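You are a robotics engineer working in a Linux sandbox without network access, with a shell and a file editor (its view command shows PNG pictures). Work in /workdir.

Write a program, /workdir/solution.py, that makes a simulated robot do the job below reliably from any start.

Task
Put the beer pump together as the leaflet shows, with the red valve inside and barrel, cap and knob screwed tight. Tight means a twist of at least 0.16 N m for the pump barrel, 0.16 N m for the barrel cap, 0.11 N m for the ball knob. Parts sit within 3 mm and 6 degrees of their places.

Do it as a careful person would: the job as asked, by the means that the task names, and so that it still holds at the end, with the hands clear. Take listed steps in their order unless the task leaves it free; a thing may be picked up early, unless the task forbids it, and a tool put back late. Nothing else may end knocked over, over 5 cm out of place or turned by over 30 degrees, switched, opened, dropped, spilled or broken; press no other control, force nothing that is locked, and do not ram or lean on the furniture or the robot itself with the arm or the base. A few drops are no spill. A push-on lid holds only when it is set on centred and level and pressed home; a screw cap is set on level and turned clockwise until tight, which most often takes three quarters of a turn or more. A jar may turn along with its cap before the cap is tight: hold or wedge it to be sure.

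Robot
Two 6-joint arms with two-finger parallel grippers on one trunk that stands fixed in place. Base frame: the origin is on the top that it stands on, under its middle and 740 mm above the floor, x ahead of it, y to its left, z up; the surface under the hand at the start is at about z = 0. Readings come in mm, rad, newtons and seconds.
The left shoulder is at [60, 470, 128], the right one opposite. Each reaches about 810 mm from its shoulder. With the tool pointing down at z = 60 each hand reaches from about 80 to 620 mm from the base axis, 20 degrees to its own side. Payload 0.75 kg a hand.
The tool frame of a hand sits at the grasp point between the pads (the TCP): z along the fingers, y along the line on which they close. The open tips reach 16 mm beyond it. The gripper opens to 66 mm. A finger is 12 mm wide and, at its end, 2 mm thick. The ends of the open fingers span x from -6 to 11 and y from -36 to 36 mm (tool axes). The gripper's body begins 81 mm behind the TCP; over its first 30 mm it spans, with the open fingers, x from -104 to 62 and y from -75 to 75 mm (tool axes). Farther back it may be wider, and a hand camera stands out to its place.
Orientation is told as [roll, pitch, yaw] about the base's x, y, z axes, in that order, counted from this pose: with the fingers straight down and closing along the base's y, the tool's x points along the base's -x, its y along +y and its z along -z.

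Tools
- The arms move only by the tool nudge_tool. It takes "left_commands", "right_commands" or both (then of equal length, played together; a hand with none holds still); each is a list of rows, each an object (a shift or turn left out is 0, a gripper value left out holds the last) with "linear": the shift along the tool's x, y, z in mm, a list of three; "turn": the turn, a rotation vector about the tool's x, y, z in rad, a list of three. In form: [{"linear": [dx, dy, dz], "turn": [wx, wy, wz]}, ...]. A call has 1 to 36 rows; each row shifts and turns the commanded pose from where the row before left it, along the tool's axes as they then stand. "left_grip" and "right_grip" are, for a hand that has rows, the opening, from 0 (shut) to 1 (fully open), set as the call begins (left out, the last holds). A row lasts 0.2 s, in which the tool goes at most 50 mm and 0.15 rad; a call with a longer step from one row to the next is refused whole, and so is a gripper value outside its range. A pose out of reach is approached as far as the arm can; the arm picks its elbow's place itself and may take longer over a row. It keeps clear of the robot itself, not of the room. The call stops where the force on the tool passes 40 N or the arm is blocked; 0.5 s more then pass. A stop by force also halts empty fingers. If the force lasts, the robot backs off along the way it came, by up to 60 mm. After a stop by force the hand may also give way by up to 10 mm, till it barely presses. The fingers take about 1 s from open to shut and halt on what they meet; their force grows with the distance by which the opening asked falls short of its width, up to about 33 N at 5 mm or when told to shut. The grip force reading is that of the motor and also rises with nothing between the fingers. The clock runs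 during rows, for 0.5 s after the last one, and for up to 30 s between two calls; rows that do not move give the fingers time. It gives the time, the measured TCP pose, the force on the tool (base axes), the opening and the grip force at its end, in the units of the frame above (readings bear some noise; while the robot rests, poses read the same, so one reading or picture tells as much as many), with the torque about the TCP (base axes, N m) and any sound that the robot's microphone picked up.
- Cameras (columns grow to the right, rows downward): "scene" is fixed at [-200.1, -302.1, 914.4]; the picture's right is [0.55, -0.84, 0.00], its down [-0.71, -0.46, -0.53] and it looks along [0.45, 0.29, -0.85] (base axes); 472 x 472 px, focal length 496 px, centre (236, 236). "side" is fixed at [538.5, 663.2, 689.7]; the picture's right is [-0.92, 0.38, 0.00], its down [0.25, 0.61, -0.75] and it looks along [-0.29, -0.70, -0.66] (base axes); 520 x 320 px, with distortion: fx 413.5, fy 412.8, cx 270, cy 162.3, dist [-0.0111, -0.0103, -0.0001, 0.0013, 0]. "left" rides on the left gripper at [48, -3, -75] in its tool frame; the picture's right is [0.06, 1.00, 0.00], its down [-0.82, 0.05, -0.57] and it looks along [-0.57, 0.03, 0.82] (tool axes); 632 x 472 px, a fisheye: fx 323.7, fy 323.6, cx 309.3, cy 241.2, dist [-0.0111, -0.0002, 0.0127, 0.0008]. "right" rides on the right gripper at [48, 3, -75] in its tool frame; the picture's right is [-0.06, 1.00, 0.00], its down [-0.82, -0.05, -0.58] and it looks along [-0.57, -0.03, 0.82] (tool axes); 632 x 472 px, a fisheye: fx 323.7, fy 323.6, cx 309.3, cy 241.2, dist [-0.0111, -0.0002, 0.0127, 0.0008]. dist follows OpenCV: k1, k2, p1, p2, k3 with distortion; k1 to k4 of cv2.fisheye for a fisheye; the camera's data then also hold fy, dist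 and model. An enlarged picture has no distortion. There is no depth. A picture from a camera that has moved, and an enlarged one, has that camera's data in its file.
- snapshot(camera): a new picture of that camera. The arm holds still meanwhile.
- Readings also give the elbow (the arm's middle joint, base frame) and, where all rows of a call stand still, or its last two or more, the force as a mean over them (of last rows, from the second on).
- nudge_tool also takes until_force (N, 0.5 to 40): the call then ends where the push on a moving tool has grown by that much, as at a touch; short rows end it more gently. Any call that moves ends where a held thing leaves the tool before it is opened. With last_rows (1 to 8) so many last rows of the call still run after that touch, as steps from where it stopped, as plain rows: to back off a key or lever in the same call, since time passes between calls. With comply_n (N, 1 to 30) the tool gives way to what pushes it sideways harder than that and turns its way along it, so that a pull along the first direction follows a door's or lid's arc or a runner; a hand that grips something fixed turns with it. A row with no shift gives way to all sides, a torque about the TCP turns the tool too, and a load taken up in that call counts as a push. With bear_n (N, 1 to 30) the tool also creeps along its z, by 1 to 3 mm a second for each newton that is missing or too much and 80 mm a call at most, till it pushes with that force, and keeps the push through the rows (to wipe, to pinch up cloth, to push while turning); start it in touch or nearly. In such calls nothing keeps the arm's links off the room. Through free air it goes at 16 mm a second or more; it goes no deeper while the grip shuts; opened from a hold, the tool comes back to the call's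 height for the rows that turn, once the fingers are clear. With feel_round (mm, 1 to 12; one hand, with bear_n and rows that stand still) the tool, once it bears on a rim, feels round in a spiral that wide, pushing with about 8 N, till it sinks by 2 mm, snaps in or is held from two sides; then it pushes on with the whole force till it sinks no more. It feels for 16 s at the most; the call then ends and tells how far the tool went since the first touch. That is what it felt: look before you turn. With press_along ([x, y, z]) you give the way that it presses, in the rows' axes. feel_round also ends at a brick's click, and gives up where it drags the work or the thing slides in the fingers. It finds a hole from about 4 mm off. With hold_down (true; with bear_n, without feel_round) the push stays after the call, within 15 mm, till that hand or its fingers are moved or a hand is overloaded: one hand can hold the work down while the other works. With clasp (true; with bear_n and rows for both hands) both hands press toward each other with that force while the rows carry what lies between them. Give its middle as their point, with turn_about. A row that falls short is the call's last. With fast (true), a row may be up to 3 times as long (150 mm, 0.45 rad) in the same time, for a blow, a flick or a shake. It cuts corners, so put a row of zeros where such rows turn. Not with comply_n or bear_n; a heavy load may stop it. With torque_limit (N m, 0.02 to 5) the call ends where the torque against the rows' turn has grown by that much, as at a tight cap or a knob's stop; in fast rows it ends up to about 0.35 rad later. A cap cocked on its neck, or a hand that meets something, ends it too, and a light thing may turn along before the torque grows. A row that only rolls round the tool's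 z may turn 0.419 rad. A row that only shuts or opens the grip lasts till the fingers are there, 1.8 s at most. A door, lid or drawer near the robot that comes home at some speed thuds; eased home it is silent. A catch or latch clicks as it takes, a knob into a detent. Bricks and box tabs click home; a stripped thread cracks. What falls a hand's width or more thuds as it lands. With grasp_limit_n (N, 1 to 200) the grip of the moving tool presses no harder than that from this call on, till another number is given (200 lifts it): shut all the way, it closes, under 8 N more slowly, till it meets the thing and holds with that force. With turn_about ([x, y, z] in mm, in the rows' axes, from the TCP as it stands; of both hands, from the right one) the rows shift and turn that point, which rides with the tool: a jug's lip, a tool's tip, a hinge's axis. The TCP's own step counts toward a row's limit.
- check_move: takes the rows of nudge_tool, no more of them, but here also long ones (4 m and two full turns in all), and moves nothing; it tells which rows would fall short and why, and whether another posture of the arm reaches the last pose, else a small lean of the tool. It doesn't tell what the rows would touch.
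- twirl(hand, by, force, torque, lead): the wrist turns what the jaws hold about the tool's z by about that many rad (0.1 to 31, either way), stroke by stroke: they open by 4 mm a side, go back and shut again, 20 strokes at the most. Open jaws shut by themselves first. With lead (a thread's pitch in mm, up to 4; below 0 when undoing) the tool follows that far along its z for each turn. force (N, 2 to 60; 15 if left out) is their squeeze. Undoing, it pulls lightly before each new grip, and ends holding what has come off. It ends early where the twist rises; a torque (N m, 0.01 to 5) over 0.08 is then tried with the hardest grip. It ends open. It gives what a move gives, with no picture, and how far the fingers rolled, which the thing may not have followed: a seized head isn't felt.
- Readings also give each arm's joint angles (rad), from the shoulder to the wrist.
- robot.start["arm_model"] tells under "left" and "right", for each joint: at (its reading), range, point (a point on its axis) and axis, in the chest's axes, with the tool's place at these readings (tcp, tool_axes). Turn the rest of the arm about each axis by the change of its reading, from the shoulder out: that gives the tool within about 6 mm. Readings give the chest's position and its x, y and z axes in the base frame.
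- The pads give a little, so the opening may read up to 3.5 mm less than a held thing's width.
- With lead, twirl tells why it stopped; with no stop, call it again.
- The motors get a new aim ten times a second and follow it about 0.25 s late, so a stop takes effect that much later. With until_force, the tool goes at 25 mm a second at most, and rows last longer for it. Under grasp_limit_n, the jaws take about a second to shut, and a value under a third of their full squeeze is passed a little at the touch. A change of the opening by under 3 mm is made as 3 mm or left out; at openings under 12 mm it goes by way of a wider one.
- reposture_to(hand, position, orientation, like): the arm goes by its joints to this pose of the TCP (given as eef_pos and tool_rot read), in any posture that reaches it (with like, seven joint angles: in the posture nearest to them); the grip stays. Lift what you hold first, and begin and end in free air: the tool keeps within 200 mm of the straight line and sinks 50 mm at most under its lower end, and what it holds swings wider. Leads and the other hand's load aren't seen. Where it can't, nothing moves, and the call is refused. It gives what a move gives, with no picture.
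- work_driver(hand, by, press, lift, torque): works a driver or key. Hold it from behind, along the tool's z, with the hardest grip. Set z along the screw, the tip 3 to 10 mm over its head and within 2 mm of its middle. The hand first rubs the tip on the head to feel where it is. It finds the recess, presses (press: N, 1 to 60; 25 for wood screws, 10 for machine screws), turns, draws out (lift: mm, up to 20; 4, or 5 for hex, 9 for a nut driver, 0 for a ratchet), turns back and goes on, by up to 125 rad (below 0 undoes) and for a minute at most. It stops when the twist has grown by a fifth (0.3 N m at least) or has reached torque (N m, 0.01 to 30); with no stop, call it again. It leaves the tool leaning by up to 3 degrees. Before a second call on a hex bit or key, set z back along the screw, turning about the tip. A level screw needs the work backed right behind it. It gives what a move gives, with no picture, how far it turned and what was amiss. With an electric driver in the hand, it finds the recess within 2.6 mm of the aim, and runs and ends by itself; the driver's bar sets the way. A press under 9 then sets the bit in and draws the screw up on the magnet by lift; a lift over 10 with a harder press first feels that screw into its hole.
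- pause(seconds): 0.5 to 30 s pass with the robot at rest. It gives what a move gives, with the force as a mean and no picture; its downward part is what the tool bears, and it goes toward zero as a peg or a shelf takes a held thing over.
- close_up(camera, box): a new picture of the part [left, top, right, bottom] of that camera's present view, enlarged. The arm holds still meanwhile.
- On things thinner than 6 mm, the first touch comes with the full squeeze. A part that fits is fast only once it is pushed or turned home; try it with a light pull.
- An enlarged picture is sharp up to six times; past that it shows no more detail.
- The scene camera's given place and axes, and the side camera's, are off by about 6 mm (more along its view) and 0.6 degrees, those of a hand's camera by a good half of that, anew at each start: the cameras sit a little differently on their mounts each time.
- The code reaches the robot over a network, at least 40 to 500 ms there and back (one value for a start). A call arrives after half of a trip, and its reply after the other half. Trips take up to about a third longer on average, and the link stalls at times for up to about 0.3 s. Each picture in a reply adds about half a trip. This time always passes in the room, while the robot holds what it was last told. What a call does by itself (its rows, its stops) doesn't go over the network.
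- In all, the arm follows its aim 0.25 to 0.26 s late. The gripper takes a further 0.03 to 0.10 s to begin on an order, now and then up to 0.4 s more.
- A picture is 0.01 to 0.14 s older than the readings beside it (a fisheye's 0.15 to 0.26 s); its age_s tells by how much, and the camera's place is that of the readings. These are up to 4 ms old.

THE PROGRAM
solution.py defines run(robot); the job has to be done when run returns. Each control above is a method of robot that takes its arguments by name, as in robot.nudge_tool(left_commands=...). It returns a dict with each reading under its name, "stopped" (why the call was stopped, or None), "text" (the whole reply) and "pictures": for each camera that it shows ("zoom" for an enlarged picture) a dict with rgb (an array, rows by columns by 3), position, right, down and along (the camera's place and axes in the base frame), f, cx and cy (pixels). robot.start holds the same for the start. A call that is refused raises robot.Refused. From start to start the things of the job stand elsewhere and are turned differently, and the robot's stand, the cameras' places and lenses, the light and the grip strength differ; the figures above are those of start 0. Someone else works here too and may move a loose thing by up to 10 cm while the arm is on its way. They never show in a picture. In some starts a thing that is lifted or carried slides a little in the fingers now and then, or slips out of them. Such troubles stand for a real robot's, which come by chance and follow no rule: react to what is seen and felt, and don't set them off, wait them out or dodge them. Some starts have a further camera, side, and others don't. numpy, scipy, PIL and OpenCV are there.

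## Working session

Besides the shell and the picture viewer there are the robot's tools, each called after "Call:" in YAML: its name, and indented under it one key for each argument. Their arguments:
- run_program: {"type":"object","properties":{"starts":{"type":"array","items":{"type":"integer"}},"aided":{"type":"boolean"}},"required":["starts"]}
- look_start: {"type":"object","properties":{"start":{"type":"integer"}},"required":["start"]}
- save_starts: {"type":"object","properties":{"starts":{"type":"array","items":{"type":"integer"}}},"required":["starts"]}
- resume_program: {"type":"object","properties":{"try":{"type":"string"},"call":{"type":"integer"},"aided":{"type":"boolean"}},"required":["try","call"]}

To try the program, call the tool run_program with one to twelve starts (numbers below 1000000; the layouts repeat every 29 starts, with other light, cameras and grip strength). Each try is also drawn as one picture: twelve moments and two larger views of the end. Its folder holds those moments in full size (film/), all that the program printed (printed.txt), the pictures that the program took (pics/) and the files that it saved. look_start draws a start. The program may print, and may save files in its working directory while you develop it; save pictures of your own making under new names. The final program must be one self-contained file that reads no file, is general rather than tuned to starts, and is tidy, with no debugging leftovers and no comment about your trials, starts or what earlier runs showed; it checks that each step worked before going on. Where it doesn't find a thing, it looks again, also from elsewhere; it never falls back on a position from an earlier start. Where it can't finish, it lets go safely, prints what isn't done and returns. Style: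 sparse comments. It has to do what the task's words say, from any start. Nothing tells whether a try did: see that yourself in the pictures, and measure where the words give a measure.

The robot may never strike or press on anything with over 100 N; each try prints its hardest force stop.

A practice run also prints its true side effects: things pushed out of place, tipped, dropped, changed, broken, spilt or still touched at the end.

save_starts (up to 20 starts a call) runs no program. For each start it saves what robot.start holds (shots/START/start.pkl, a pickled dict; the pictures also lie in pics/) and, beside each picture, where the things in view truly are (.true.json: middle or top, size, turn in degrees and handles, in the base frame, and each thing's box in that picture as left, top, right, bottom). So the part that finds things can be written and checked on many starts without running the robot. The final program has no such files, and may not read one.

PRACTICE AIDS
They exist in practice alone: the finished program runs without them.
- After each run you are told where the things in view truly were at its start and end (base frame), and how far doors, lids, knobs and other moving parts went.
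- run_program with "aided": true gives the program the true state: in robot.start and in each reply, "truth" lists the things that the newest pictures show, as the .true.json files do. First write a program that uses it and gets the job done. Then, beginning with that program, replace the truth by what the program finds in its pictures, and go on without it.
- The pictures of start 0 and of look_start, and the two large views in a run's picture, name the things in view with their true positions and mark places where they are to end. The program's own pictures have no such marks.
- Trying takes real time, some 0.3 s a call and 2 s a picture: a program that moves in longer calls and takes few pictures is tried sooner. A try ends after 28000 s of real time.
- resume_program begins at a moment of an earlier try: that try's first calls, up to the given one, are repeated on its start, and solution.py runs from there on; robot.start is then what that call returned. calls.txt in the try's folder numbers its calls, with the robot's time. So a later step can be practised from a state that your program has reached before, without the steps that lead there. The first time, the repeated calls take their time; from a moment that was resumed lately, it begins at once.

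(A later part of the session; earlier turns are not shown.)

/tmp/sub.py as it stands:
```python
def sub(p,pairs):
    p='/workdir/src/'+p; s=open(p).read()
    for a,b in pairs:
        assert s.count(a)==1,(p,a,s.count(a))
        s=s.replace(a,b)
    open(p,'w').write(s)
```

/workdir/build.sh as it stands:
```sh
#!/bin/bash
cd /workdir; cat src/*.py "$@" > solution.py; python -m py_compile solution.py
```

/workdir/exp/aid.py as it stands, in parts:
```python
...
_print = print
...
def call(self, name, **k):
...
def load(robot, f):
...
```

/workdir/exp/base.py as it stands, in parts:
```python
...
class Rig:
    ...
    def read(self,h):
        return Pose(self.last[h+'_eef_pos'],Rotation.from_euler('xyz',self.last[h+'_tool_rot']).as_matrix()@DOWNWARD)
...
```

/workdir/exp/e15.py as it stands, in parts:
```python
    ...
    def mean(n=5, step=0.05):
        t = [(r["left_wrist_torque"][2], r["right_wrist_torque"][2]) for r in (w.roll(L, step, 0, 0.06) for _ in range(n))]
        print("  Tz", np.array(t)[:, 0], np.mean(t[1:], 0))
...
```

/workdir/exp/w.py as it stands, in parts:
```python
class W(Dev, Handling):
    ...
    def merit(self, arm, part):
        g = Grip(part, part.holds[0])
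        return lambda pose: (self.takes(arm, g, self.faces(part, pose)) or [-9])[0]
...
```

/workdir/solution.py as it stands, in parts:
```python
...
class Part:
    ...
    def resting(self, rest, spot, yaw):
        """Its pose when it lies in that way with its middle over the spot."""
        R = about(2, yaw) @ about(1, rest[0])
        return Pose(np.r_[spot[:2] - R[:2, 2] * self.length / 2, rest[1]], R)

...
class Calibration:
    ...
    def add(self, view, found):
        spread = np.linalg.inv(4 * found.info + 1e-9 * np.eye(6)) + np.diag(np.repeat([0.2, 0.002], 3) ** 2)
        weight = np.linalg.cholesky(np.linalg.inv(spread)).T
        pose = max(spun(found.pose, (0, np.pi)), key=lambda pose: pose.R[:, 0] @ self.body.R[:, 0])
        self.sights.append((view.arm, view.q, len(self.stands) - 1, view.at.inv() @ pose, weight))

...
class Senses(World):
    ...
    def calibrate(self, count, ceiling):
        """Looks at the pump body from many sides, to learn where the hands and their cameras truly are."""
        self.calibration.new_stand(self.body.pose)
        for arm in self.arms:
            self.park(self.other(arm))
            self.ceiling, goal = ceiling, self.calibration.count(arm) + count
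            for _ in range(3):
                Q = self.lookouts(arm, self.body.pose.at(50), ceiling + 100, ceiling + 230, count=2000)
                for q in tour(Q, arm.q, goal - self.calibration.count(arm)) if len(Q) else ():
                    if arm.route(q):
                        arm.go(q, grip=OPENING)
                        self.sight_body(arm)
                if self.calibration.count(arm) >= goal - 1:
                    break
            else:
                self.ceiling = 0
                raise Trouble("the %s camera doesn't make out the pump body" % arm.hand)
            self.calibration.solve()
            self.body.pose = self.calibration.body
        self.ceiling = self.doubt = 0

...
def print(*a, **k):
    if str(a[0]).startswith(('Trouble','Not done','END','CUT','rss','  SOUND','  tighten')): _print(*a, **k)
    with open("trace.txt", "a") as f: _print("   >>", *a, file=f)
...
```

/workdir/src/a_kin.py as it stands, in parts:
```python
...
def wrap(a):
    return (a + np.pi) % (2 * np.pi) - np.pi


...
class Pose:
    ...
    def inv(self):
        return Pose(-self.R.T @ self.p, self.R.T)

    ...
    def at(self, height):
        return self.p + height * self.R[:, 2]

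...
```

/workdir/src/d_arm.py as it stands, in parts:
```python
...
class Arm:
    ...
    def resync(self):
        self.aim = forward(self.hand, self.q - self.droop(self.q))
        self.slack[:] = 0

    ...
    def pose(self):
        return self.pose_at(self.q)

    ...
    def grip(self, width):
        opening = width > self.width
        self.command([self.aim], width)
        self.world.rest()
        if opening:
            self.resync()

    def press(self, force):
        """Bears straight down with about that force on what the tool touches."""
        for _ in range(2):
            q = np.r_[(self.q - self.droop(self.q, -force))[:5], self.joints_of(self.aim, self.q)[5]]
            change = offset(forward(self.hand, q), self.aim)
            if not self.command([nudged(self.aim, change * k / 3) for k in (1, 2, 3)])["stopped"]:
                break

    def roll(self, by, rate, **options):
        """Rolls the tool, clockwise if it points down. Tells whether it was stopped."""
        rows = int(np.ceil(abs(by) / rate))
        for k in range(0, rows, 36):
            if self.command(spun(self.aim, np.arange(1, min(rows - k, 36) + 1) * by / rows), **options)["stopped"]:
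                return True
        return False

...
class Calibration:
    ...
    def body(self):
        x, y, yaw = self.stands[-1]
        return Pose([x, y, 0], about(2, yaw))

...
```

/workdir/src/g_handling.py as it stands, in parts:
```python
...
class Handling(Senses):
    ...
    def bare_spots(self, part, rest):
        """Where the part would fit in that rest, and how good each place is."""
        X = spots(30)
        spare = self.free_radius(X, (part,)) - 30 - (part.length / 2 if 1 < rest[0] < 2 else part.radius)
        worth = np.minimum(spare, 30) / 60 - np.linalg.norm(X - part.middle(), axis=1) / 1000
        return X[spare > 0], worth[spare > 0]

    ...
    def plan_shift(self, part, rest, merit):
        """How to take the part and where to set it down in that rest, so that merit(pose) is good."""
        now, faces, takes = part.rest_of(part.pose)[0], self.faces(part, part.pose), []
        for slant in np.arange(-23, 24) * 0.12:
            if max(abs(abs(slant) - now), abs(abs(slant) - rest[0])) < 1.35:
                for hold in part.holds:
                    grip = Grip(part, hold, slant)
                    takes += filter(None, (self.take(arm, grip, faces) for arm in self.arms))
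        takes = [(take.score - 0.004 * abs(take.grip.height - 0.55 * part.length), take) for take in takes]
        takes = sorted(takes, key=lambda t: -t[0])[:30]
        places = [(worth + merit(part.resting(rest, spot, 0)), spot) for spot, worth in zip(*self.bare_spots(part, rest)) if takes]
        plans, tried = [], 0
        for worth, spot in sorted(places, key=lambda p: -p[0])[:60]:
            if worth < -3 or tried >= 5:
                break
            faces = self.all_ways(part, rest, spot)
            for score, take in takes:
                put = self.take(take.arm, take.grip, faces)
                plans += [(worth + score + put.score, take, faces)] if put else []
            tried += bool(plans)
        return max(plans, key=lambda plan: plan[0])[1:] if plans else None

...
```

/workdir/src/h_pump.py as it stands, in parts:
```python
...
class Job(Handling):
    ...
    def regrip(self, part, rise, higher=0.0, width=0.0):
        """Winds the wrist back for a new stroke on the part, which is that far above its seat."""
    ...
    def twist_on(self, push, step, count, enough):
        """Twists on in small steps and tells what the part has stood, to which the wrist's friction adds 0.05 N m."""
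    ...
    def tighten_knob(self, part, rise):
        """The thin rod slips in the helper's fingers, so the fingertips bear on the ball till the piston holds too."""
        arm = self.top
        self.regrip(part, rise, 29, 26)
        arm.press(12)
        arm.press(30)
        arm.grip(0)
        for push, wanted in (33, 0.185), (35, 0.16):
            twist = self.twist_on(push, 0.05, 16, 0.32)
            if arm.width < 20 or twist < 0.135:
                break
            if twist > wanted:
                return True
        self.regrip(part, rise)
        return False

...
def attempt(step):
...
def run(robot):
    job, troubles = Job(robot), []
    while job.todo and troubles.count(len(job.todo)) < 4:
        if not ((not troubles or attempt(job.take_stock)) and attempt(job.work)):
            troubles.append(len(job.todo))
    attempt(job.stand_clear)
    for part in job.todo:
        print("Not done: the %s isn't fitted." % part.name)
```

```bash
cd /workdir; for d in runs/048_*; do printf "%s " $(basename $d); awk '/== ck (valve|barrel|plunger|cap|knob) call/{p=$4} /line up/{n[p]++} END{printf "valve %d barrel %d plunger %d cap %d knob %d ", n["valve"],n["barrel"],n["plunger"],n["cap"],n["knob"]}' $d/trace.txt; echo $(grep '>> stand' $d/trace.txt | awk '{print $3}') B $(grep 'lower 2.5' $d/trace.txt | awk '{print $4}' | head -4) C $(grep 'lower 2 ' $d/trace.txt | awk '{print $4}') K $(grep 'lower 4 ' $d/trace.txt | awk '{print $4}'); done; awk '/== ck knob_on/,0' runs/048_start35/trace.txt | grep -v pause | cut -c1-140 | grep -n 'stroke\|tighten\|grip\|nudge left=3\|measure' | tail -42; grep 'close right pump body' runs/048_start35/trace.txt
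```

```text
048_start28 valve 1 barrel 1 plunger 1 cap 2 knob 2 right B 10.6 C 8.8 K 11.7
048_start29 valve 1 barrel 1 plunger 1 cap 2 knob 2 left B 7.3 C 6.6 K 9.4
048_start30 valve 1 barrel 1 plunger 1 cap 2 knob 2 left B 7.8 C 6.9 K 8.8
048_start31 valve 1 barrel 1 plunger 1 cap 2 knob 6 left left B 7.4 C 6.5 K 11.3 11.3 11.0 11.2 8.3
048_start34 valve 1 barrel 1 plunger 1 cap 2 knob 2 left B 6.5 C 6.6 K 8.3
048_start35 valve 1 barrel 1 plunger 1 cap 2 knob 2 left B 7.8 C 7.1 K 8.1
048_start36 valve 1 barrel 1 plunger 1 cap 2 knob 2 right B 7.9 C 7.0 K 8.6
048_start39 valve 1 barrel 1 plunger 1 cap 2 knob 2 right B 7.9 C 6.9 K 8.3
048_start45 valve 1 barrel 1 plunger 1 cap 3 knob 2 left B 6.0 C 6.7 K 8.0
048_start49 valve 1 barrel 1 plunger 1 cap 2 knob 2 right B 8.1 C 7.3 K 8.8
048_start57 valve 1 barrel 2 plunger 1 cap 3 knob 2 right B 7.9 C 6.4 K 8.4
048_start67 valve 1 barrel 1 plunger 1 cap 2 knob 2 left B 8.1 C 8.6 K 10.2
22:   >>   stroke 16.7 rise 4.4 twist 0.07 False [-0.83 -0.44]
23:581 nudge left=3 t=1227.8 | l p [187.2 221.4 292.7] z [0.5 0.1] F [ 0.7  0.7 -0.7] tw 0.07 q6 -2.79 w 32.2
24:583 nudge left=1 left_grip=0.864 t=1230.7 | l p [187.4 221.3 292.8] z [0.6 0.2] F [ 0.2  0.1 -0.7] tw 0.04 q6 -2.79 w 57.1
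30:595 nudge left=1 left_grip=0.0 t=1248.5 | l p [187.2 222.7 293. ] z [0.6 0.4] F [-0.1  0.3  0.5] tw -0.03 q6 2.77 w 32.5
31:597 nudge left=3 t=1251.3 | l p [187.2 222.7 293. ] z [0.6 0.4] F [ 0.8 -1.5  5.4] tw -0.01 q6 2.77 w 32.5
33:   >>   stroke 22.3 rise 2.9 twist 0.08 False [-1.32  0.26]
34:600 nudge left=3 t=1265.9 | l p [186.5 222.2 291.8] z [0.2 0.6] F [ 0.4 -0.2  0.3] tw 0.07 q6 -2.80 w 32.2
35:602 nudge left=1 left_grip=0.864 t=1268.6 | l p [186.5 222.2 291.8] z [0.2 0.5] F [ 0.6 -0.3  0.1] tw -0.05 q6 -2.80 w 57.4
38:608 nudge left=1 left_grip=0.0 t=1279.0 | l p [187.6 222.1 292.2] z [0.6 0.5] F [-0.8  1.1  0. ] tw 0.00 q6 2.78 w 32.8
39:610 nudge left=3 t=1281.8 | l p [187.7 222.  292.2] z [0.6 0.5] F [-0.4  0.5  7. ] tw 0.00 q6 2.78 w 32.8
41:   >>   stroke 27.9 rise 1.7 twist 0.05 False [-0.83 -0.45]
42:613 nudge left=3 t=1295.0 | l p [187.2 221.5 290.8] z [0.3 0.6] F [-0.4  0.2  3.3] tw 0.02 q6 -2.80 w 32.5
43:615 nudge left=1 left_grip=0.864 t=1297.6 | l p [187.6 221.  290.7] z [0.4 0.5] F [ 1.1 -1.5  1.2] tw -0.02 q6 -2.80 w 56.5
46:621 nudge left=1 left_grip=0.0 t=1308.2 | l p [187.7 221.7 290.7] z [0.6 0.6] F [ 0.2 -0.9  1. ] tw -0.04 q6 2.79 w 32.2
47:623 nudge left=3 t=1311.0 | l p [187.6 221.9 290.8] z [0.6 0.7] F [ 0.4 -0.6  4. ] tw 0.09 q6 2.79 w 32.2
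50:   >>   stroke 33.5 rise 0.7 twist 0.10 False [-0.85 -0.57]
51:627 nudge left=3 t=1329.7 | l p [187.  221.4 289.4] z [0.1 0.9] F [-0.4  0.3 -0.6] tw 0.03 q6 -2.80 w 31.9
52:629 nudge left=1 left_grip=0.864 t=1332.5 | l p [187.  221.4 289.4] z [0.1 0.9] F [ 0.5 -0.9  0.5] tw -0.01 q6 -2.80 w 57.1
55:635 nudge left=1 left_grip=0.0 t=1343.1 | l p [187.6 222.2 289.5] z [ 0.  -0.1] F [ 1.1 -3.2  2.5] tw 0.03 q6 2.78 w 32.5
56:637 nudge left=3 t=1346.0 | l p [187.5 222.2 289.5] z [ 0.  -0.1] F [-0.5 -0.9  3.5] tw 0.10 q6 2.77 w 32.5
59:   >>   stroke 39.0 rise -0.4 twist 0.10 False [-0.82 -1.03]
60:641 nudge left=3 t=1366.8 | l p [187.2 220.9 288.2] z [0.1 0. ] F [ 0.2  0.3 -0.1] tw 0.04 q6 -2.80 w 32.2
61:643 nudge left=1 left_grip=0.864 t=1369.6 | l p [187.3 220.9 288.3] z [ 0.2 -0. ] F [ 0.3 -0.3 -0. ] tw -0.03 q6 -2.80 w 57.1
68:657 nudge left=1 left_grip=0.0 t=1390.0 | l p [187.9 223.  288.6] z [0.3 0.5] F [ 0.9 -0.3  2. ] tw -0.05 q6 2.79 w 31.9
69:659 nudge left=3 t=1392.8 | l p [187.9 223.  288.7] z [0.3 0.5] F [ 0.1 -0.3  2.9] tw -0.01 q6 2.79 w 31.9
71:   >>   stroke 41.4 rise -0.1 twist -0.05 True [-0.82 -2.42]
72:662 nudge left=3 t=1407.0 | l p [187.3 219.5 288.5] z [ 0.2 -0.2] F [ 0.4 -0.7  3.2] tw -0.07 q6 0.37 w 31.6
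73:664 nudge left=1 left_grip=0.864 t=1409.8 | l p [187.4 219.5 288.5] z [ 0.3 -0.2] F [ 0.6 -0.8  1. ] tw -0.00 q6 0.37 w 56.8
77:672 nudge left=1 left_grip=0.394 t=1421.6 | l p [187.7 221.3 316.1] z [-0.6  0.4] F [-1.7  0.9 -1.9] tw 0.09 q6 2.78 w 25.8
78:674 nudge left=3 t=1424.5 | l p [187.7 220.7 315.6] z [-0.7  0.6] F [-0.3  0.1  7.8] tw -0.01 q6 2.78 w 26.1
79:675 nudge left=3 t=1426.4 | l p [187.  219.7 312.3] z [-1.3  0.8] F [ 0.6  1.7 21.6] tw -0.07 q6 2.78 w 28.7
80:676 nudge left=1 left_grip=0.0 t=1427.6 | l p [187.  219.6 312.2] z [-1.3  0.8] F [ 0.7  1.8 21.6] tw -0.06 q6 2.78 w 28.4
81:678 nudge left=3 t=1430.5 | l p [187.2 219.5 312.1] z [-1.3  0.7] F [ 1.4  1.7 31.6] tw 0.04 q6 2.78 w 28.4
98:   >>   tighten 33 [0.11 0.14 0.12 0.15 0.19 0.14 0.17 0.15 0.13 0.15 0.16 0.12 0.1  0.12 0.1  0.15] Fz 32.5 grip 27.3 w 28.4
99:695 nudge left=3 t=1447.5 | l p [186.7 217.9 312.2] z [-1.5  0.2] F [ 1.2  0.7 33.1] tw 0.04 q6 1.99 w 28.4
116:   >>   tighten 35 [0.08 0.18 0.12 0.12 0.15 0.1  0.13 0.14 0.11 0.16 0.13 0.17 0.2  0.2  0.16 0.17] Fz 31.8 grip 28.3 w 28.4
117:712 nudge left=3 t=1464.6 | l p [186.3 216.5 312.8] z [-1.8 -0.2] F [ 0.2 -0.9  4.8] tw 0.04 q6 1.19 w 27.5
118:714 nudge left=1 left_grip=0.864 t=1467.5 | l p [186.1 216.4 313. ] z [-1.7 -0.4] F [-0.3 -0.2  1.8] tw 0.02 q6 1.18 w 57.1
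120:717 nudge right=1 right_grip=0.455 t=1472.1 | r p [186.5 222.  232.9] z [-22.9  52.4] F [-0.2 -0.6 -0.4] tw -0.02 q6 1.45 w 30.2
122:720 nudge left=11 left_grip=1.0 t=1478.4 | l p [150.9 350.5 300.9] z [ 10.7 -13.4] F [-0.5 -1.3  2. ] tw 0.05 q6 0.05 w 66.1
127:   >> measure ball knob 0.75 0.96 [ 2.87 -1.43  1.27] [-0.01  0.01]
129:724 nudge right=16 right_grip=1.0 t=1492.8 | r p [ 149.8 -352.3  302.9] z [11.  13.8] F [1.1 0.  2.1] tw 0.10 q6 0.09 w 66.1
   >> close right pump body width 15.7 [-0.36 -0.28 -0.28]
   >> close right pump body width 34.8 [-0.7   0.84  0.68]
   >> close right pump body width 4.6 [0.53 1.17 1.15]
```

```bash
cd /workdir && for r in 040_start24 041_start24 042_start24 043_start27 044_start27 045_start24; do echo == $r; cut -c1-170 runs/$r/printed.txt | head -24; done; cat exp/e23.py
```

```text
== 040_start24
rel 111 plunger 29
slip twist 0.110 +- 0.009 rolled 0.82 Fz 6 w 32.3 grip 32.9 z 288.4 rel 105 plunger -170
undone rel 105 plunger -56
ramp twist 0.108 +- 0.008 rolled -0.97 Fz 6 w 32.1 grip 33.0 z 287.8 rel 106 plunger -67
ramp twist 0.090 +- 0.009 rolled -0.82 Fz 7 w 31.9 grip 32.6 z 287.4 rel 106 plunger -75
ramp twist 0.087 +- 0.010 rolled -0.68 Fz 5 w 31.9 grip 32.6 z 287.5 rel 106 plunger -83
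ramp twist 0.099 +- 0.010 rolled -0.53 Fz 5 w 31.7 grip 32.9 z 287.3 rel 106 plunger -91
ramp twist 0.096 +- 0.009 rolled -0.38 Fz 3 w 31.7 grip 33.5 z 287.0 rel 105 plunger -99
ramp twist 0.093 +- 0.008 rolled -0.23 Fz 4 w 31.5 grip 33.5 z 286.8 rel 106 plunger -108
ramp twist 0.091 +- 0.011 rolled -0.08 Fz 4 w 31.5 grip 32.7 z 286.8 rel 106 plunger -116
ramp twist 0.092 +- 0.011 rolled 0.07 Fz 4 w 31.5 grip 33.2 z 286.6 rel 105 plunger -124
ramp twist 0.094 +- 0.012 rolled 0.22 Fz 4 w 31.2 grip 32.6 z 286.5 rel 105 plunger -132
ramp twist 0.102 +- 0.010 rolled 0.37 Fz 4 w 31.2 grip 33.1 z 286.3 rel 106 plunger -141
ramp twist 0.102 +- 0.011 rolled 0.52 Fz 4 w 31.2 grip 33.3 z 286.2 rel 105 plunger -149
ramp twist 0.107 +- 0.011 rolled 0.67 Fz 5 w 31.2 grip 33.1 z 286.1 rel 106 plunger -158
ramp twist 0.110 +- 0.012 rolled 0.82 Fz 3 w 31.0 grip 33.3 z 286.0 rel 105 plunger -166
ramp twist 0.101 +- 0.010 rolled 0.96 Fz 4 w 31.0 grip 32.9 z 285.9 rel 105 plunger -174
ramp twist 0.110 +- 0.011 rolled 1.12 Fz 4 w 31.0 grip 32.7 z 285.8 rel 105 plunger 177
  STOP 775 stopped in row 1 (left hand): the held thing left the tool; the commanded pose is now the 
push 10 twist 0.062 +- 0.007 rolled -2.60 Fz 0 w 24.2 grip 0.1 z 316.3 rel 104 plunger 176
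push 10 twist 0.070 +- 0.006 rolled -2.40 Fz 8 w 24.2 grip 2.5 z 314.9 rel 105 plunger 175
push 20 twist 0.087 +- 0.008 rolled -2.20 Fz 17 w 25.1 grip 4.9 z 314.2 rel 104 plunger 169
push 20 twist 0.112 +- 0.007 rolled -2.00 Fz 16 w 25.3 grip 5.0 z 314.1 rel 104 plunger 160
push 30 twist 0.103 +- 0.010 rolled -1.80 Fz 26 w 25.3 grip 6.4 z 313.9 rel 100 plunger 152
== 041_start24
rel 111 pl 29
rel 121 pl 31
ramp 0.114 r -2.83 Fz 7 rel 113 pl 30
ramp 0.119 r -2.71 Fz 7 rel 109 pl 27
ramp 0.123 r -2.59 Fz 7 rel 109 pl 20
ramp 0.139 r -2.46 Fz 8 rel 108 pl 14
ramp 0.146 r -2.34 Fz 6 rel 107 pl 8
ramp 0.173 r -2.22 Fz 6 rel 107 pl 1
ramp 0.161 r -2.09 Fz 8 rel 106 pl -5
ramp 0.159 r -1.96 Fz 5 rel 106 pl -12
ramp 0.166 r -1.84 Fz 6 rel 107 pl -19
ramp 0.160 r -1.71 Fz 5 rel 106 pl -26
ramp 0.156 r -1.59 Fz 4 rel 106 pl -33
ramp 0.162 r -1.47 Fz 4 rel 107 pl -40
ramp 0.157 r -1.34 Fz 5 rel 107 pl -47
ramp 0.171 r -1.22 Fz 6 rel 107 pl -54
cont 0.08 False 0.18 rel 104 pl -120
cont 0.3 False 0.13 rel 102 pl 173
cont 0.04 20 False 0.20 Fz 21.1 25.1 rel 97 pl 134
cont 0.04 30 False 0.19 Fz 31.3 25.5 rel 90 pl 79
cont 0.04 30 False 0.12 Fz 28.1 26.2 rel 91 pl 28
cont 0.12 20 False 0.15 Fz 18.2 25.3 rel 91 pl -10
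cont 0.12 30 False 0.09 Fz 30.2 26.4 rel 91 pl -49
cont 0.12 30 False 0.11 Fz 28.8 27.5 rel 91 pl -78
== 042_start24
('rel 111 pl 29', -75.0, [[253.0, 142.0, 282.0]])
7 0.164 Fz 9 z 287.2 w 31.9 rel 103 pl -162 -82.0 [[249.0, 143.0, 282.0]]
16 0.189 Fz 16 z 286.5 w 31.5 rel 98 pl 169 -82.0 [[249.0, 142.0, 282.0]]
24 0.189 Fz 24 z 285.8 w 31.0 rel 91 pl 142 -82.0 [[247.0, 141.0, 281.0]]
30 0.185 Fz 30 z 284.8 w 30.8 rel 91 pl 109 -83.0 [[246.0, 140.0, 281.0]]
30 0.208 Fz 30 z 283.8 w 30.6 rel 91 pl 75 -85.0 [[246.0, 138.0, 281.0]]
cont 0.22 283.17599431005567 rel 91 pl 17 -87.0 [[245.0, 137.0, 282.0]]
shoulder 0.186 Fz 30 z 314.6 w 23.5 rel 91 pl -5 -89.0 [[246.0, 135.0, 281.0]]
air 0.069 Fz -1 z 312.7 w 57.2 rel 91 pl -5 -89.0 [[247.0, 134.0, 282.0]]
== 043_start27
('rel 111 pl 82', -69.0, [[126.0, 206.0, 282.0]])
7 0.137 Fz 10 z 286.3 w 31.8 rel 107 pl -114 -70.0 [[125.0, 207.0, 282.0]]
16 0.163 Fz 16 z 285.9 w 31.7 rel 105 pl -145 -71.0 [[126.0, 205.0, 282.0]]
24 0.171 Fz 21 z 283.3 w 30.8 rel 102 pl -172 -71.0 [[126.0, 205.0, 281.0]]
30 0.149 Fz 18 z 273.3 w 28.0 rel 102 pl 160 -71.0 [[126.0, 205.0, 282.0]]
30 0.168 Fz 16 z 262.3 w 24.4 rel 102 pl 130 -71.0 [[126.0, 204.0, 282.0]]
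cont 0.95 253.99633960192477 rel 102 pl 101 -72.0 [[129.0, 204.0, 282.0]]
  STOP 626 stopped in row 9 (right hand): the force on the tool passed its limit at 47 N (the reading
shoulder 0.100 Fz 24 z 314.8 w 26.0 rel 102 pl 95 -33.0 [[135.0, 220.0, 283.0]]
air 0.054 Fz -1 z 314.9 w 57.1 rel 102 pl 96 -29.0 [[143.0, 218.0, 284.0]]
== 044_start27
('rel 111 pl 82', -69.0, [126.0, 206.0, 282.0])
7 0.155 Fz 9 z 286.1 w 31.7 rel 105 pl -106 -71.0 [126.0, 208.0, 282.0]
  gauge 7 [(0.07, False, np.float64(0.29))] rel 106 pl -124
open 30 0.172 Fz 27 z 310.3 w 29.8 rel 97 pl -148 -72.0 [126.0, 205.0, 281.0]
shut 30 0.171 Fz 33 z 310.2 w 29.7 rel 94 pl -179 -72.0 [125.0, 205.0, 281.0]
shut 34 0.205 Fz 35 z 309.7 w 30.0 rel 95 pl 147 -72.0 [125.0, 205.0, 281.0]
  gauge 30 [(0.11, True, np.float64(0.07)), (0.13, True, np.float64(0.06)), (0.15, False, np.float64(0.3))] rel 95 pl 119
air 0.056 Fz 0 z 311.7 w 56.7 rel 94 pl 119 -72.0 [125.0, 205.0, 282.0]
== 045_start24
('rel 111 pl 29', -75.0, [253.0, 142.0, 282.0])
7 0.136 Fz 8 z 288.0 w 32.1 rel 102 pl -155 -79.0 [249.0, 143.0, 282.0]
  gauge 7 [(0.07, True, np.float64(0.23)), (0.085, False, np.float64(0.29))] rel 102 pl 175
open 30 0.183 Fz 22 z 310.9 w 28.6 rel 97 pl 148 -80.0 [249.0, 140.0, 281.0]
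shut 30 0.185 Fz 27 z 310.9 w 28.4 rel 91 pl 120 -81.0 [249.0, 139.0, 281.0]
shut 34 0.207 Fz 33 z 311.1 w 28.4 rel 91 pl 86 -82.0 [248.0, 138.0, 281.0]
  gauge 30 [(0.11, True, np.float64(0.03)), (0.13, False, np.float64(0.3))] rel 91 pl 80
air 0.054 Fz 1 z 314.9 w 57.4 rel 91 pl 80 -82.0 [248.0, 138.0, 282.0]
def yaws(w):
    r = w.call("snapshot", camera="scene"); T = r.get("truth") or []
    T = T["things"] if isinstance(T, dict) else T
    d = {t["name"].split()[-1]: t["yaw"] for t in T if t["name"] in ("ball knob", "pump plunger", "beer pump body")}
    k = [t["centre"] for t in T if t["name"] == "ball knob"]
    return "rel %.0f pl %.0f" % ((d["knob"] - d["plunger"]) % 360, d["plunger"]), d.get("body"), k[0]
def series(w, tag, n, step=0.025):
    a = w.top; t = []; F = []
    for k in range(n):
        a.roll(step, abs(step)); t.append(a.twist); F.append(w.last[a.hand + "_ft_force"][2])
    _print(tag, "%.3f" % np.mean(t[2:]), "Fz %.0f" % np.mean(F), "z %.1f w %.1f" % (a.pose.p[2], a.width), *yaws(w))
def gauge(w, push, Ls):
    a = w.top; out = []
    for L in Ls:
        w.call("pause", seconds=6); q = a.rolled
        s = a.roll(0.3, 0.05, torque_limit=L); out.append((L, s, round(a.rolled - q, 2)))
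        if not s: break
        a.press(push); a.roll(0.02, 0.02)
    _print("  gauge", push, out, yaws(w)[0])
def run(robot):
    w = load(robot, "/workdir/runs/%s/ck_knob_on.pkl" % TRY); a, h = w.top, w.helper
    a.resync(); _print(yaws(w))
    a.held.pose = Pose(a.pose.inv()(w.body.pose.at(259)) * (0, 0, 1), a.held.pose.R)
    w.regrip(w.knob, -0.5); a.press(7); a.roll(3, 0.08); series(w, "7", 8, 0.05)
    gauge(w, 7, (0.07, 0.085, 0.1, 0.115, 0.13))
    w.regrip(w.knob, -0.5, 29, 26); a.press(12); a.press(30); series(w, "open 30", 12, 0.05)
    a.grip(0); a.press(30); series(w, "shut 30", 12, 0.05)
    a.press(34); series(w, "shut 34", 12, 0.05)
    gauge(w, 30, (0.11, 0.13, 0.15, 0.17, 0.19))
    a.press(0); a.grip(57); a.roll(0.05, 0.025); series(w, "air", 16)
TRY = "039_start24"
```

```bash
cd /workdir && cat > exp/e25.py <<'E'
def yaws(w):
    r = w.call("snapshot", camera="scene"); T = r.get("truth") or []
    T = T["things"] if isinstance(T, dict) else T
    d = {t["name"].split()[-1]: t["yaw"] for t in T if t["name"] in ("ball knob", "pump plunger", "beer pump body")}
    k = [t["centre"] for t in T if t["name"] == "ball knob"]
    return "rel %.0f pl %.0f" % ((d["knob"] - d["plunger"]) % 360, d["plunger"]), d.get("body"), k[0]
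def series(w, tag, n, step=0.05):
    a = w.top; t = []; F = []
    for k in range(n):
        a.roll(step, abs(step)); t.append(a.twist); F.append(w.last[a.hand + "_ft_force"][2])
    _print(tag, "%.3f" % np.mean(t[1:]), "Fz %.0f" % np.mean(F), "z %.1f w %.1f roll %.0f" % (a.pose.p[2], a.width, np.degrees(a.rolled)), *yaws(w))
def run(robot):
    w = load(robot, "/workdir/runs/%s/ck_knob_on.pkl" % TRY); a, h = w.top, w.helper
    a.resync(); _print(yaws(w))
    a.held.pose = Pose(a.pose.inv()(w.body.pose.at(259)) * (0, 0, 1), a.held.pose.R)
    w.regrip(w.knob, -0.1, 29, 26); _print(yaws(w)); a.press(12); a.press(30); a.grip(0)
    for push in (33, 33, 35, 35, 35, 35, 37, 37):
        a.press(push); series(w, push, 8)
    for step in (0.15, 0.3):
        a.press(33); series(w, "step %.2f" % step, 4, step)
    a.press(0); a.grip(57); a.roll(0.05, 0.025); series(w, "air", 16, 0.025)
TRY = "048_start35"
E
./build.sh exp/aid.py exp/e25.py; grep -n '^66[0-2] ' runs/048_start35/trace.txt | cut -c1-200
```

```text
857:660 nudge torque_limit=0.125 left=36 t=1404.1 | l p [187.1 219.6 288.5] z [ 0.1 -0.2] F [ 1.2 -2.   3. ] tw -0.15 q6 0.37 w 31.6 STOP stopped in row 31 (left hand): the torque grew by the amount a
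858:661 pause seconds=0.7 t=1405.6 | l p [187.2 219.5 288.4] z [ 0.2 -0.2] F [ 0.8 -1.5  3.3] tw -0.05 q6 0.37 w 31.6
860:662 nudge left=3 t=1407.0 | l p [187.3 219.5 288.5] z [ 0.2 -0.2] F [ 0.4 -0.7  3.2] tw -0.07 q6 0.37 w 31.6
```

Call:
resume_program:
  try: "048_start35"
  call: 661
  aided: true

```text
start 35: the program ran to its end; ended at 1544 s after 132 calls; force stops 0; side effects: kp plunger is still touched; picture: runs/049_start35/film.png
truly, at the start (base frame, mm): check valve middle [143.0, 113.0, 12.0], turned 65.0 degrees; pump plunger middle [332.0, 173.0, 88.0], turned 43.0 degrees; pump barrel middle [251.0, -179.0, 21.0], turned -173.0 degrees; barrel cap middle [540.0, -162.0, 12.0], turned -96.0 degrees; ball knob middle [183.0, 36.0, 17.0], turned 156.0 degrees; beer pump body middle [293.0, 50.0, 42.0], turned -90.0 degrees; drying block middle [315.0, 295.0, 9.0], turned -90.0 degrees; leaflet middle [603.0, 122.0, 133.0], turned -104.0 degrees
truly, at the end (base frame, mm): check valve middle [182.0, 213.0, 83.0], turned 12.0 degrees; pump plunger middle [179.0, 214.0, 183.0], turned -60.0 degrees; pump barrel middle [181.0, 213.0, 138.0], turned 82.0 degrees; barrel cap middle [180.0, 214.0, 202.0], turned 77.0 degrees; ball knob middle [177.0, 216.0, 282.0], turned -62.0 degrees; beer pump body middle [165.0, 216.0, 42.0], turned -103.0 degrees; drying block middle [315.0, 295.0, 9.0], turned -90.0 degrees
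('rel 13 pl 179', -77.0, [177.0, 226.0, 282.0])
('rel 13 pl 179', -77.0, [178.0, 226.0, 282.0])
33 0.156 Fz 31 z 312.1 w 28.4 roll -137 rel 5 pl 168 -77.0 [179.0, 224.0, 281.0]
33 0.130 Fz 29 z 311.9 w 28.4 roll -114 rel 0 pl 152 -77.0 [179.0, 223.0, 281.0]
35 0.141 Fz 33 z 311.8 w 28.4 roll -91 rel 358 pl 133 -77.0 [179.0, 222.0, 281.0]
35 0.159 Fz 35 z 311.7 w 28.7 roll -69 rel 358 pl 113 -77.0 [179.0, 221.0, 281.0]
35 0.167 Fz 36 z 311.4 w 28.7 roll -46 rel 358 pl 92 -78.0 [180.0, 220.0, 281.0]
35 0.157 Fz 34 z 311.9 w 28.7 roll -23 rel 358 pl 70 -80.0 [181.0, 219.0, 281.0]
37 0.161 Fz 34 z 311.5 w 29.0 roll 0 rel 358 pl 48 -82.0 [181.0, 218.0, 281.0]
37 0.204 Fz 32 z 311.4 w 29.0 roll 23 rel 358 pl 26 -84.0 [182.0, 217.0, 282.0]
step 0.15 0.195 Fz 29 z 311.3 w 29.0 roll 57 rel 358 pl -7 -86.0 [181.0, 216.0, 282.0]
step 0.30 0.248 Fz 28 z 310.5 w 28.7 roll 126 rel 358 pl -60 -101.0 [179.0, 216.0, 282.0]
  STOP 658 stopped in row 3 (left hand): the held thing left the tool; the commanded pose is now the 
air 0.045 Fz -0 z 313.6 w 56.8 roll 152 rel 358 pl -60 -103.0 [177.0, 216.0, 282.0]
```

```bash
cd /workdir && cp -r src old/src_048 && python - <<'E'
import sys; sys.path.insert(0,'/tmp')
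from sub import sub
sub('h_pump.py',[
('''        for push, wanted in (33, 0.185), (35, 0.16):
            twist = self.twist_on(push, 0.05, 16, 0.32)
            if arm.width < 20 or twist < 0.135:
''','''        for push, step, count, wanted in (33, 0.05, 16, 0.19), (35, 0.05, 16, 0.19), (33, 0.15, 8, 0.17):
            twist = self.twist_on(push, step, count, 0.32)
            if arm.width < 20 or twist < 0.125:
'''),
])
E
cat src/*.py | grep -v '#dbg' > solution.py; python -m py_compile solution.py; python -m pyflakes solution.py 2>&1 | head; wc solution.py; awk 'length>130{print FILENAME": "FNR": "length}' solution.py; sed -n 1,182p solution.py; grep -n "print(" solution.py
python - <<'E'
import re,ast
s=open('/workdir/solution.py').read(); t=ast.parse(s)
names=set()
for n in ast.walk(t):
    if isinstance(n,(ast.FunctionDef,ast.ClassDef)): names.add(n.name)
    if isinstance(n,ast.Name) and isinstance(n.ctx,ast.Store): names.add(n.id)
    if isinstance(n,ast.Attribute) and isinstance(n.ctx,ast.Store): names.add(n.attr)
    if isinstance(n,ast.alias): names.add((n.asname or n.name))
print([n for n in names if len(re.findall(r'\b%s\b'%re.escape(n),s))<2])
for f in ast.walk(t):
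    if isinstance(f,ast.FunctionDef):
        st={n.id for n in ast.walk(f) if isinstance(n,ast.Name) and isinstance(n.ctx,ast.Store)}|{a.arg for a in f.args.args}
        ld={n.id for n in ast.walk(f) if isinstance(n,ast.Name) and isinstance(n.ctx,ast.Load)}
        if st-ld-{'_','self'}: print(f.name,st-ld-{'_','self'})
E
```

```text
python3.13: No module named pyflakes
 2027 12044 94173 solution.py
solution.py: 1548: 131
"""Assembles the beer pump: valve, barrel, plunger, cap and knob, in the leaflet's order."""
import copy
from collections import namedtuple
from functools import cached_property

import cv2
import numpy as np
from scipy.optimize import least_squares
from scipy.spatial import ConvexHull
from scipy.spatial.distance import cdist
from scipy.spatial.transform import Rotation


class Trouble(Exception):
    """A step didn't work out; the caller may look again and retry."""


# ---------------------------------------------------------------- geometry

UP = np.array([0.0, 0.0, 1.0])
DOWNWARD = np.diag([-1.0, 1.0, -1.0])
ALL_ROUND = np.arange(24) * np.pi / 12


def vec(*a):
    return np.array(a, float)


def norm(v):
    return float(np.linalg.norm(v))


def unit(v):
    v = np.asarray(v, float)
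    return v / (np.linalg.norm(v, axis=-1, keepdims=True) + 1e-12)


def rot(v):
    return cv2.Rodrigues(np.asarray(v, float))[0]


def rotvec(R):
    return Rotation.from_matrix(R).as_rotvec()


def heading(a):
    return vec(np.cos(a), np.sin(a), 0.0)


def bearing(v):
    return float(np.arctan2(v[1], v[0]))


def wrap(a):
    return (a + np.pi) % (2 * np.pi) - np.pi


def angle(a, b):
    return float(np.arccos(np.clip(unit(a) @ unit(b), -1, 1)))


def swing(a, b):
    """The smallest rotation that takes direction a to direction b."""
    a, b = unit(a), unit(b)
    c = np.cross(a, b)
    if norm(c) < 1e-9 and a @ b < 0:
        return rot(np.pi * unit(np.cross(a, vec(1, 0, 0) if abs(a[2]) > 0.5 else UP)))
    return rot(unit(c) * np.arctan2(norm(c), a @ b))


class Pose:
    def __init__(self, p=(0, 0, 0), R=None):
        self.p = np.array(p, float)
        self.R = np.eye(3) if R is None else np.array(R, float)

    def __matmul__(self, o):
        return Pose(self.p + self.R @ o.p, self.R @ o.R)

    def __call__(self, x):
        return np.asarray(x, float) @ self.R.T + self.p

    def inv(self):
        return Pose(-self.R.T @ self.p, self.R.T)

    def moved(self, d):
        return Pose(self.p + d, self.R)

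    def at(self, height):
        return self.p + height * self.R[:, 2]

    @property
    def z(self):
        return self.R[:, 2]


def nudged(pose, d):
    return Pose(pose.p + d[:3], rot(d[3:]) @ pose.R)


def offset(pose, base):
    return np.r_[pose.p - base.p, rotvec(pose.R @ base.R.T)]


def spun(pose, turns):
    return [Pose(pose.p, pose.R @ rot(UP * a)) for a in turns]


def segment_distance(X, a, b):
    t = np.clip((X - a) @ (b - a) / ((b - a) @ (b - a)), 0, 1)
    return np.linalg.norm(X - a - t[..., None] * (b - a), axis=-1)


def tool_axes(yaw, lean=0.0):
    """Fingers down, the camera looking toward yaw; lean tips the fingers toward yaw as well."""
    return rot(UP * yaw) @ rot([0, -lean, 0]) @ DOWNWARD


# ---------------------------------------------------------------- an arm's joints

SIDE = {"left": 1.0, "right": -1.0}
UPPER, FORE, HAND, CRANK = 305.85, 300.0, 199.7, 0.1958
Q_LOW = vec(-3.05, -1.81, 0.04, -3.05, 0.25, -3.05)
Q_HIGH = vec(3.05, 1.22, 3.10, 3.05, 2.19, 3.05)


def shoulder(hand):
    return vec(60.0, 470.0 * SIDE[hand], 128.0)


def about(axis, a):
    R = np.zeros(np.shape(a) + (3, 3))
    i, j = (axis + 1) % 3, (axis + 2) % 3
    R[..., axis, axis] = 1
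    R[..., i, i] = R[..., j, j] = np.cos(a)
    R[..., j, i] = np.sin(a)
    R[..., i, j] = -np.sin(a)
    return R


def chain(hand, q):
    """For one posture or many: the tool's place and axes, the elbow, the wrist and the joints' axes."""
    s = -SIDE[hand]
    R0 = about(2, s * q[..., 0])
    elbow = shoulder(hand) + UPPER * (R0 @ about(1, q[..., 1] + CRANK))[..., 2]
    R1 = R0 @ about(1, q[..., 1] + q[..., 2]) @ about(2, s * q[..., 3])
    wrist = elbow + FORE * R1[..., 2]
    R = R1 @ about(1, q[..., 4]) @ about(2, s * q[..., 5])
    axes = np.stack([s * R0[..., 2], R0[..., 1], R0[..., 1], s * R1[..., 2], R1[..., 1], s * R[..., 2]], -2)
    return wrist + HAND * R[..., 2], R, elbow, wrist, axes


def forward(hand, q):
    return Pose(*chain(hand, np.asarray(q, float))[:2])


def gravity(hand, q, load=0.0):
    """Roughly the torque about each joint (N m) of the arm's weight and of a load on the TCP (N)."""
    p, R, elbow, wrist, axes = chain(hand, q)
    masses = ((1.0, elbow, 2), (0.9, wrist, 3), (0.7, p + R @ vec(-15, 0, -100), 6), (load / 9.81, p, 6))
    origins = np.stack([p * 0 + shoulder(hand)] * 2 + [elbow] + [wrist] * 3, -2)
    return sum(-9.81e-3 * m * np.cross(axes, x[..., None, :] - origins)[..., 2] * (np.arange(6) < n)
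               for m, x, n in masses)


def inverse(hand, p, R, flipped=False):
    """The elbow-up posture for one pose or many; NaN where the arm is too short."""
    s, f = -SIDE[hand], -1 if flipped else 1
    x, y, z = np.moveaxis(p - HAND * R[..., 2] - shoulder(hand), -1, 0)
    d = np.sqrt(x * x + y * y + z * z)
    d = np.where((d > 100) & (d < UPPER + FORE - 0.2), d, np.nan)
    head, dip = np.arctan2(y, x), np.arctan2(np.hypot(x, y), z)
    a = dip - np.arccos((UPPER ** 2 + d * d - FORE ** 2) / (2 * UPPER * d))
    b = dip + np.arccos((FORE ** 2 + d * d - UPPER ** 2) / (2 * FORE * d))
    M = about(1, -b) @ about(2, -head) @ R
    return np.stack([s * head, a - CRANK, b - a + CRANK, s * np.arctan2(f * M[..., 1, 2], f * M[..., 0, 2]),
                     f * np.arccos(np.clip(M[..., 2, 2], -1, 1)), s * np.arctan2(f * M[..., 2, 1], -f * M[..., 2, 0])], -1)


def leeway(q):
    """How far a posture is from the joints' limits and from a stretched elbow (rad)."""
    return np.nan_to_num(np.minimum(np.minimum(q - Q_LOW, Q_HIGH - q).min(-1), (q[..., 2] - 0.33) / 2), nan=-1.0)

1969:        print("The %s is in place." % part.name)
2016:        print("Trouble: %s." % trouble)
2027:        print("Not done: the %s isn't fitted." % part.name)
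['__matmul__', 'wrap', '__call__']
```

```bash
cd /workdir && python - <<'E'
import sys; sys.path.insert(0,'/tmp')
from sub import sub
sub('a_kin.py',[('''def wrap(a):
    return (a + np.pi) % (2 * np.pi) - np.pi


''','')])
sub('h_pump.py',[('''    attempt(job.stand_clear)
''','''    for _ in range(3):
        if attempt(job.stand_clear):
            break
''')])
sub('g_handling.py',[('''        places = [(worth + merit(part.resting(rest, spot, 0)), spot) for spot, worth in zip(*self.bare_spots(part, rest)) if takes]
''','''        places = [(worth + merit(part.resting(rest, spot, 0)), spot)
                  for spot, worth in zip(*self.bare_spots(part, rest)) if takes]
''')])
E
cat src/*.py | grep -v '#dbg' > solution.py; python -m py_compile solution.py; grep -n 'dbg\|open(\|pickle\|world.last' solution.py; grep -n '#' solution.py | cut -c1-150; cp solution.py old/final_050.py
```

```text
18:# ---------------------------------------------------------------- geometry
114:# ---------------------------------------------------------------- an arm's joints
180:# ---------------------------------------------------------------- pictures
194:        # For every fourth pixel, how far off the nearest thing is that stands in the way.
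274:# ---------------------------------------------------------------- shapes and their edges
414:        # Black hardly shows on black, or against the black robot behind it.
458:# info: about the pose's shift and turn; shown: the part of the edges that is in sight;
459:# share: the part of those that was found; score: their length, less some of those not found.
490:# ---------------------------------------------------------------- the things, z along the pump's axis
540:# A patch of colour by which a thing is first noticed: where on it and within what reach, its least and greatest
541:# area, and the gaps that it may have.
543:# Where a part goes: the height of its lower end, the rise from there at which it first rests, and how high it is
544:# hidden; for each tight fit on the way, the rise at which it enters and those to which it is then lowered in turn;
545:# its thread's pitch, and the twist that ends a stroke.
628:# ---------------------------------------------------------------- the arms
632:# What may differ between the readings and the true arm: joint zeros, give under weight, camera mount, foot.
635:# How far the joints trail their aims: by friction (rad), under the arm's weight and under a push (rad per N m).
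745:    # ---- moving
849:        # An empty hand takes longer trips high, over whatever may have been moved since it was seen.
856:        # A load may slide down in the fingers, so it gets more room where there is some.
935:    # ---- looking
1008:            # The tool's place is read nearly right in the middle of the work space.
1024:# ---------------------------------------------------------------- the table and what is on it
1026:# The leaflet is a tent of card: half its depth, half its width, and its height.
1148:# ---------------------------------------------------------------- finding things
1366:        # The knob hides its own neck, so its tilt doesn't show.
1382:# ---------------------------------------------------------------- picking up and setting down
1410:# One way to apply a grip: how good it is, the tool's pose, and the part's.
1570:# ---------------------------------------------------------------- putting the pump together
1572:# How far the wrist rolls either way, and the places tried when a part doesn't go in (mm).
1575:# The push while screwing (N), and the highest that a seated part may seem to sit (mm).
1584:        # How much too high a part's rise may read; each thread that a part comes to rest on tells it anew.
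1604:    # ---- where to work
1694:    # ---- getting a part into the upper hand
1726:    # ---- setting it on
1818:    # ---- screwing it tight
1861:            # The pads creep down as they turn, so the part is no lower than its pitch says.
1905:    # ---- checking
1968:    # ---- the whole job
```

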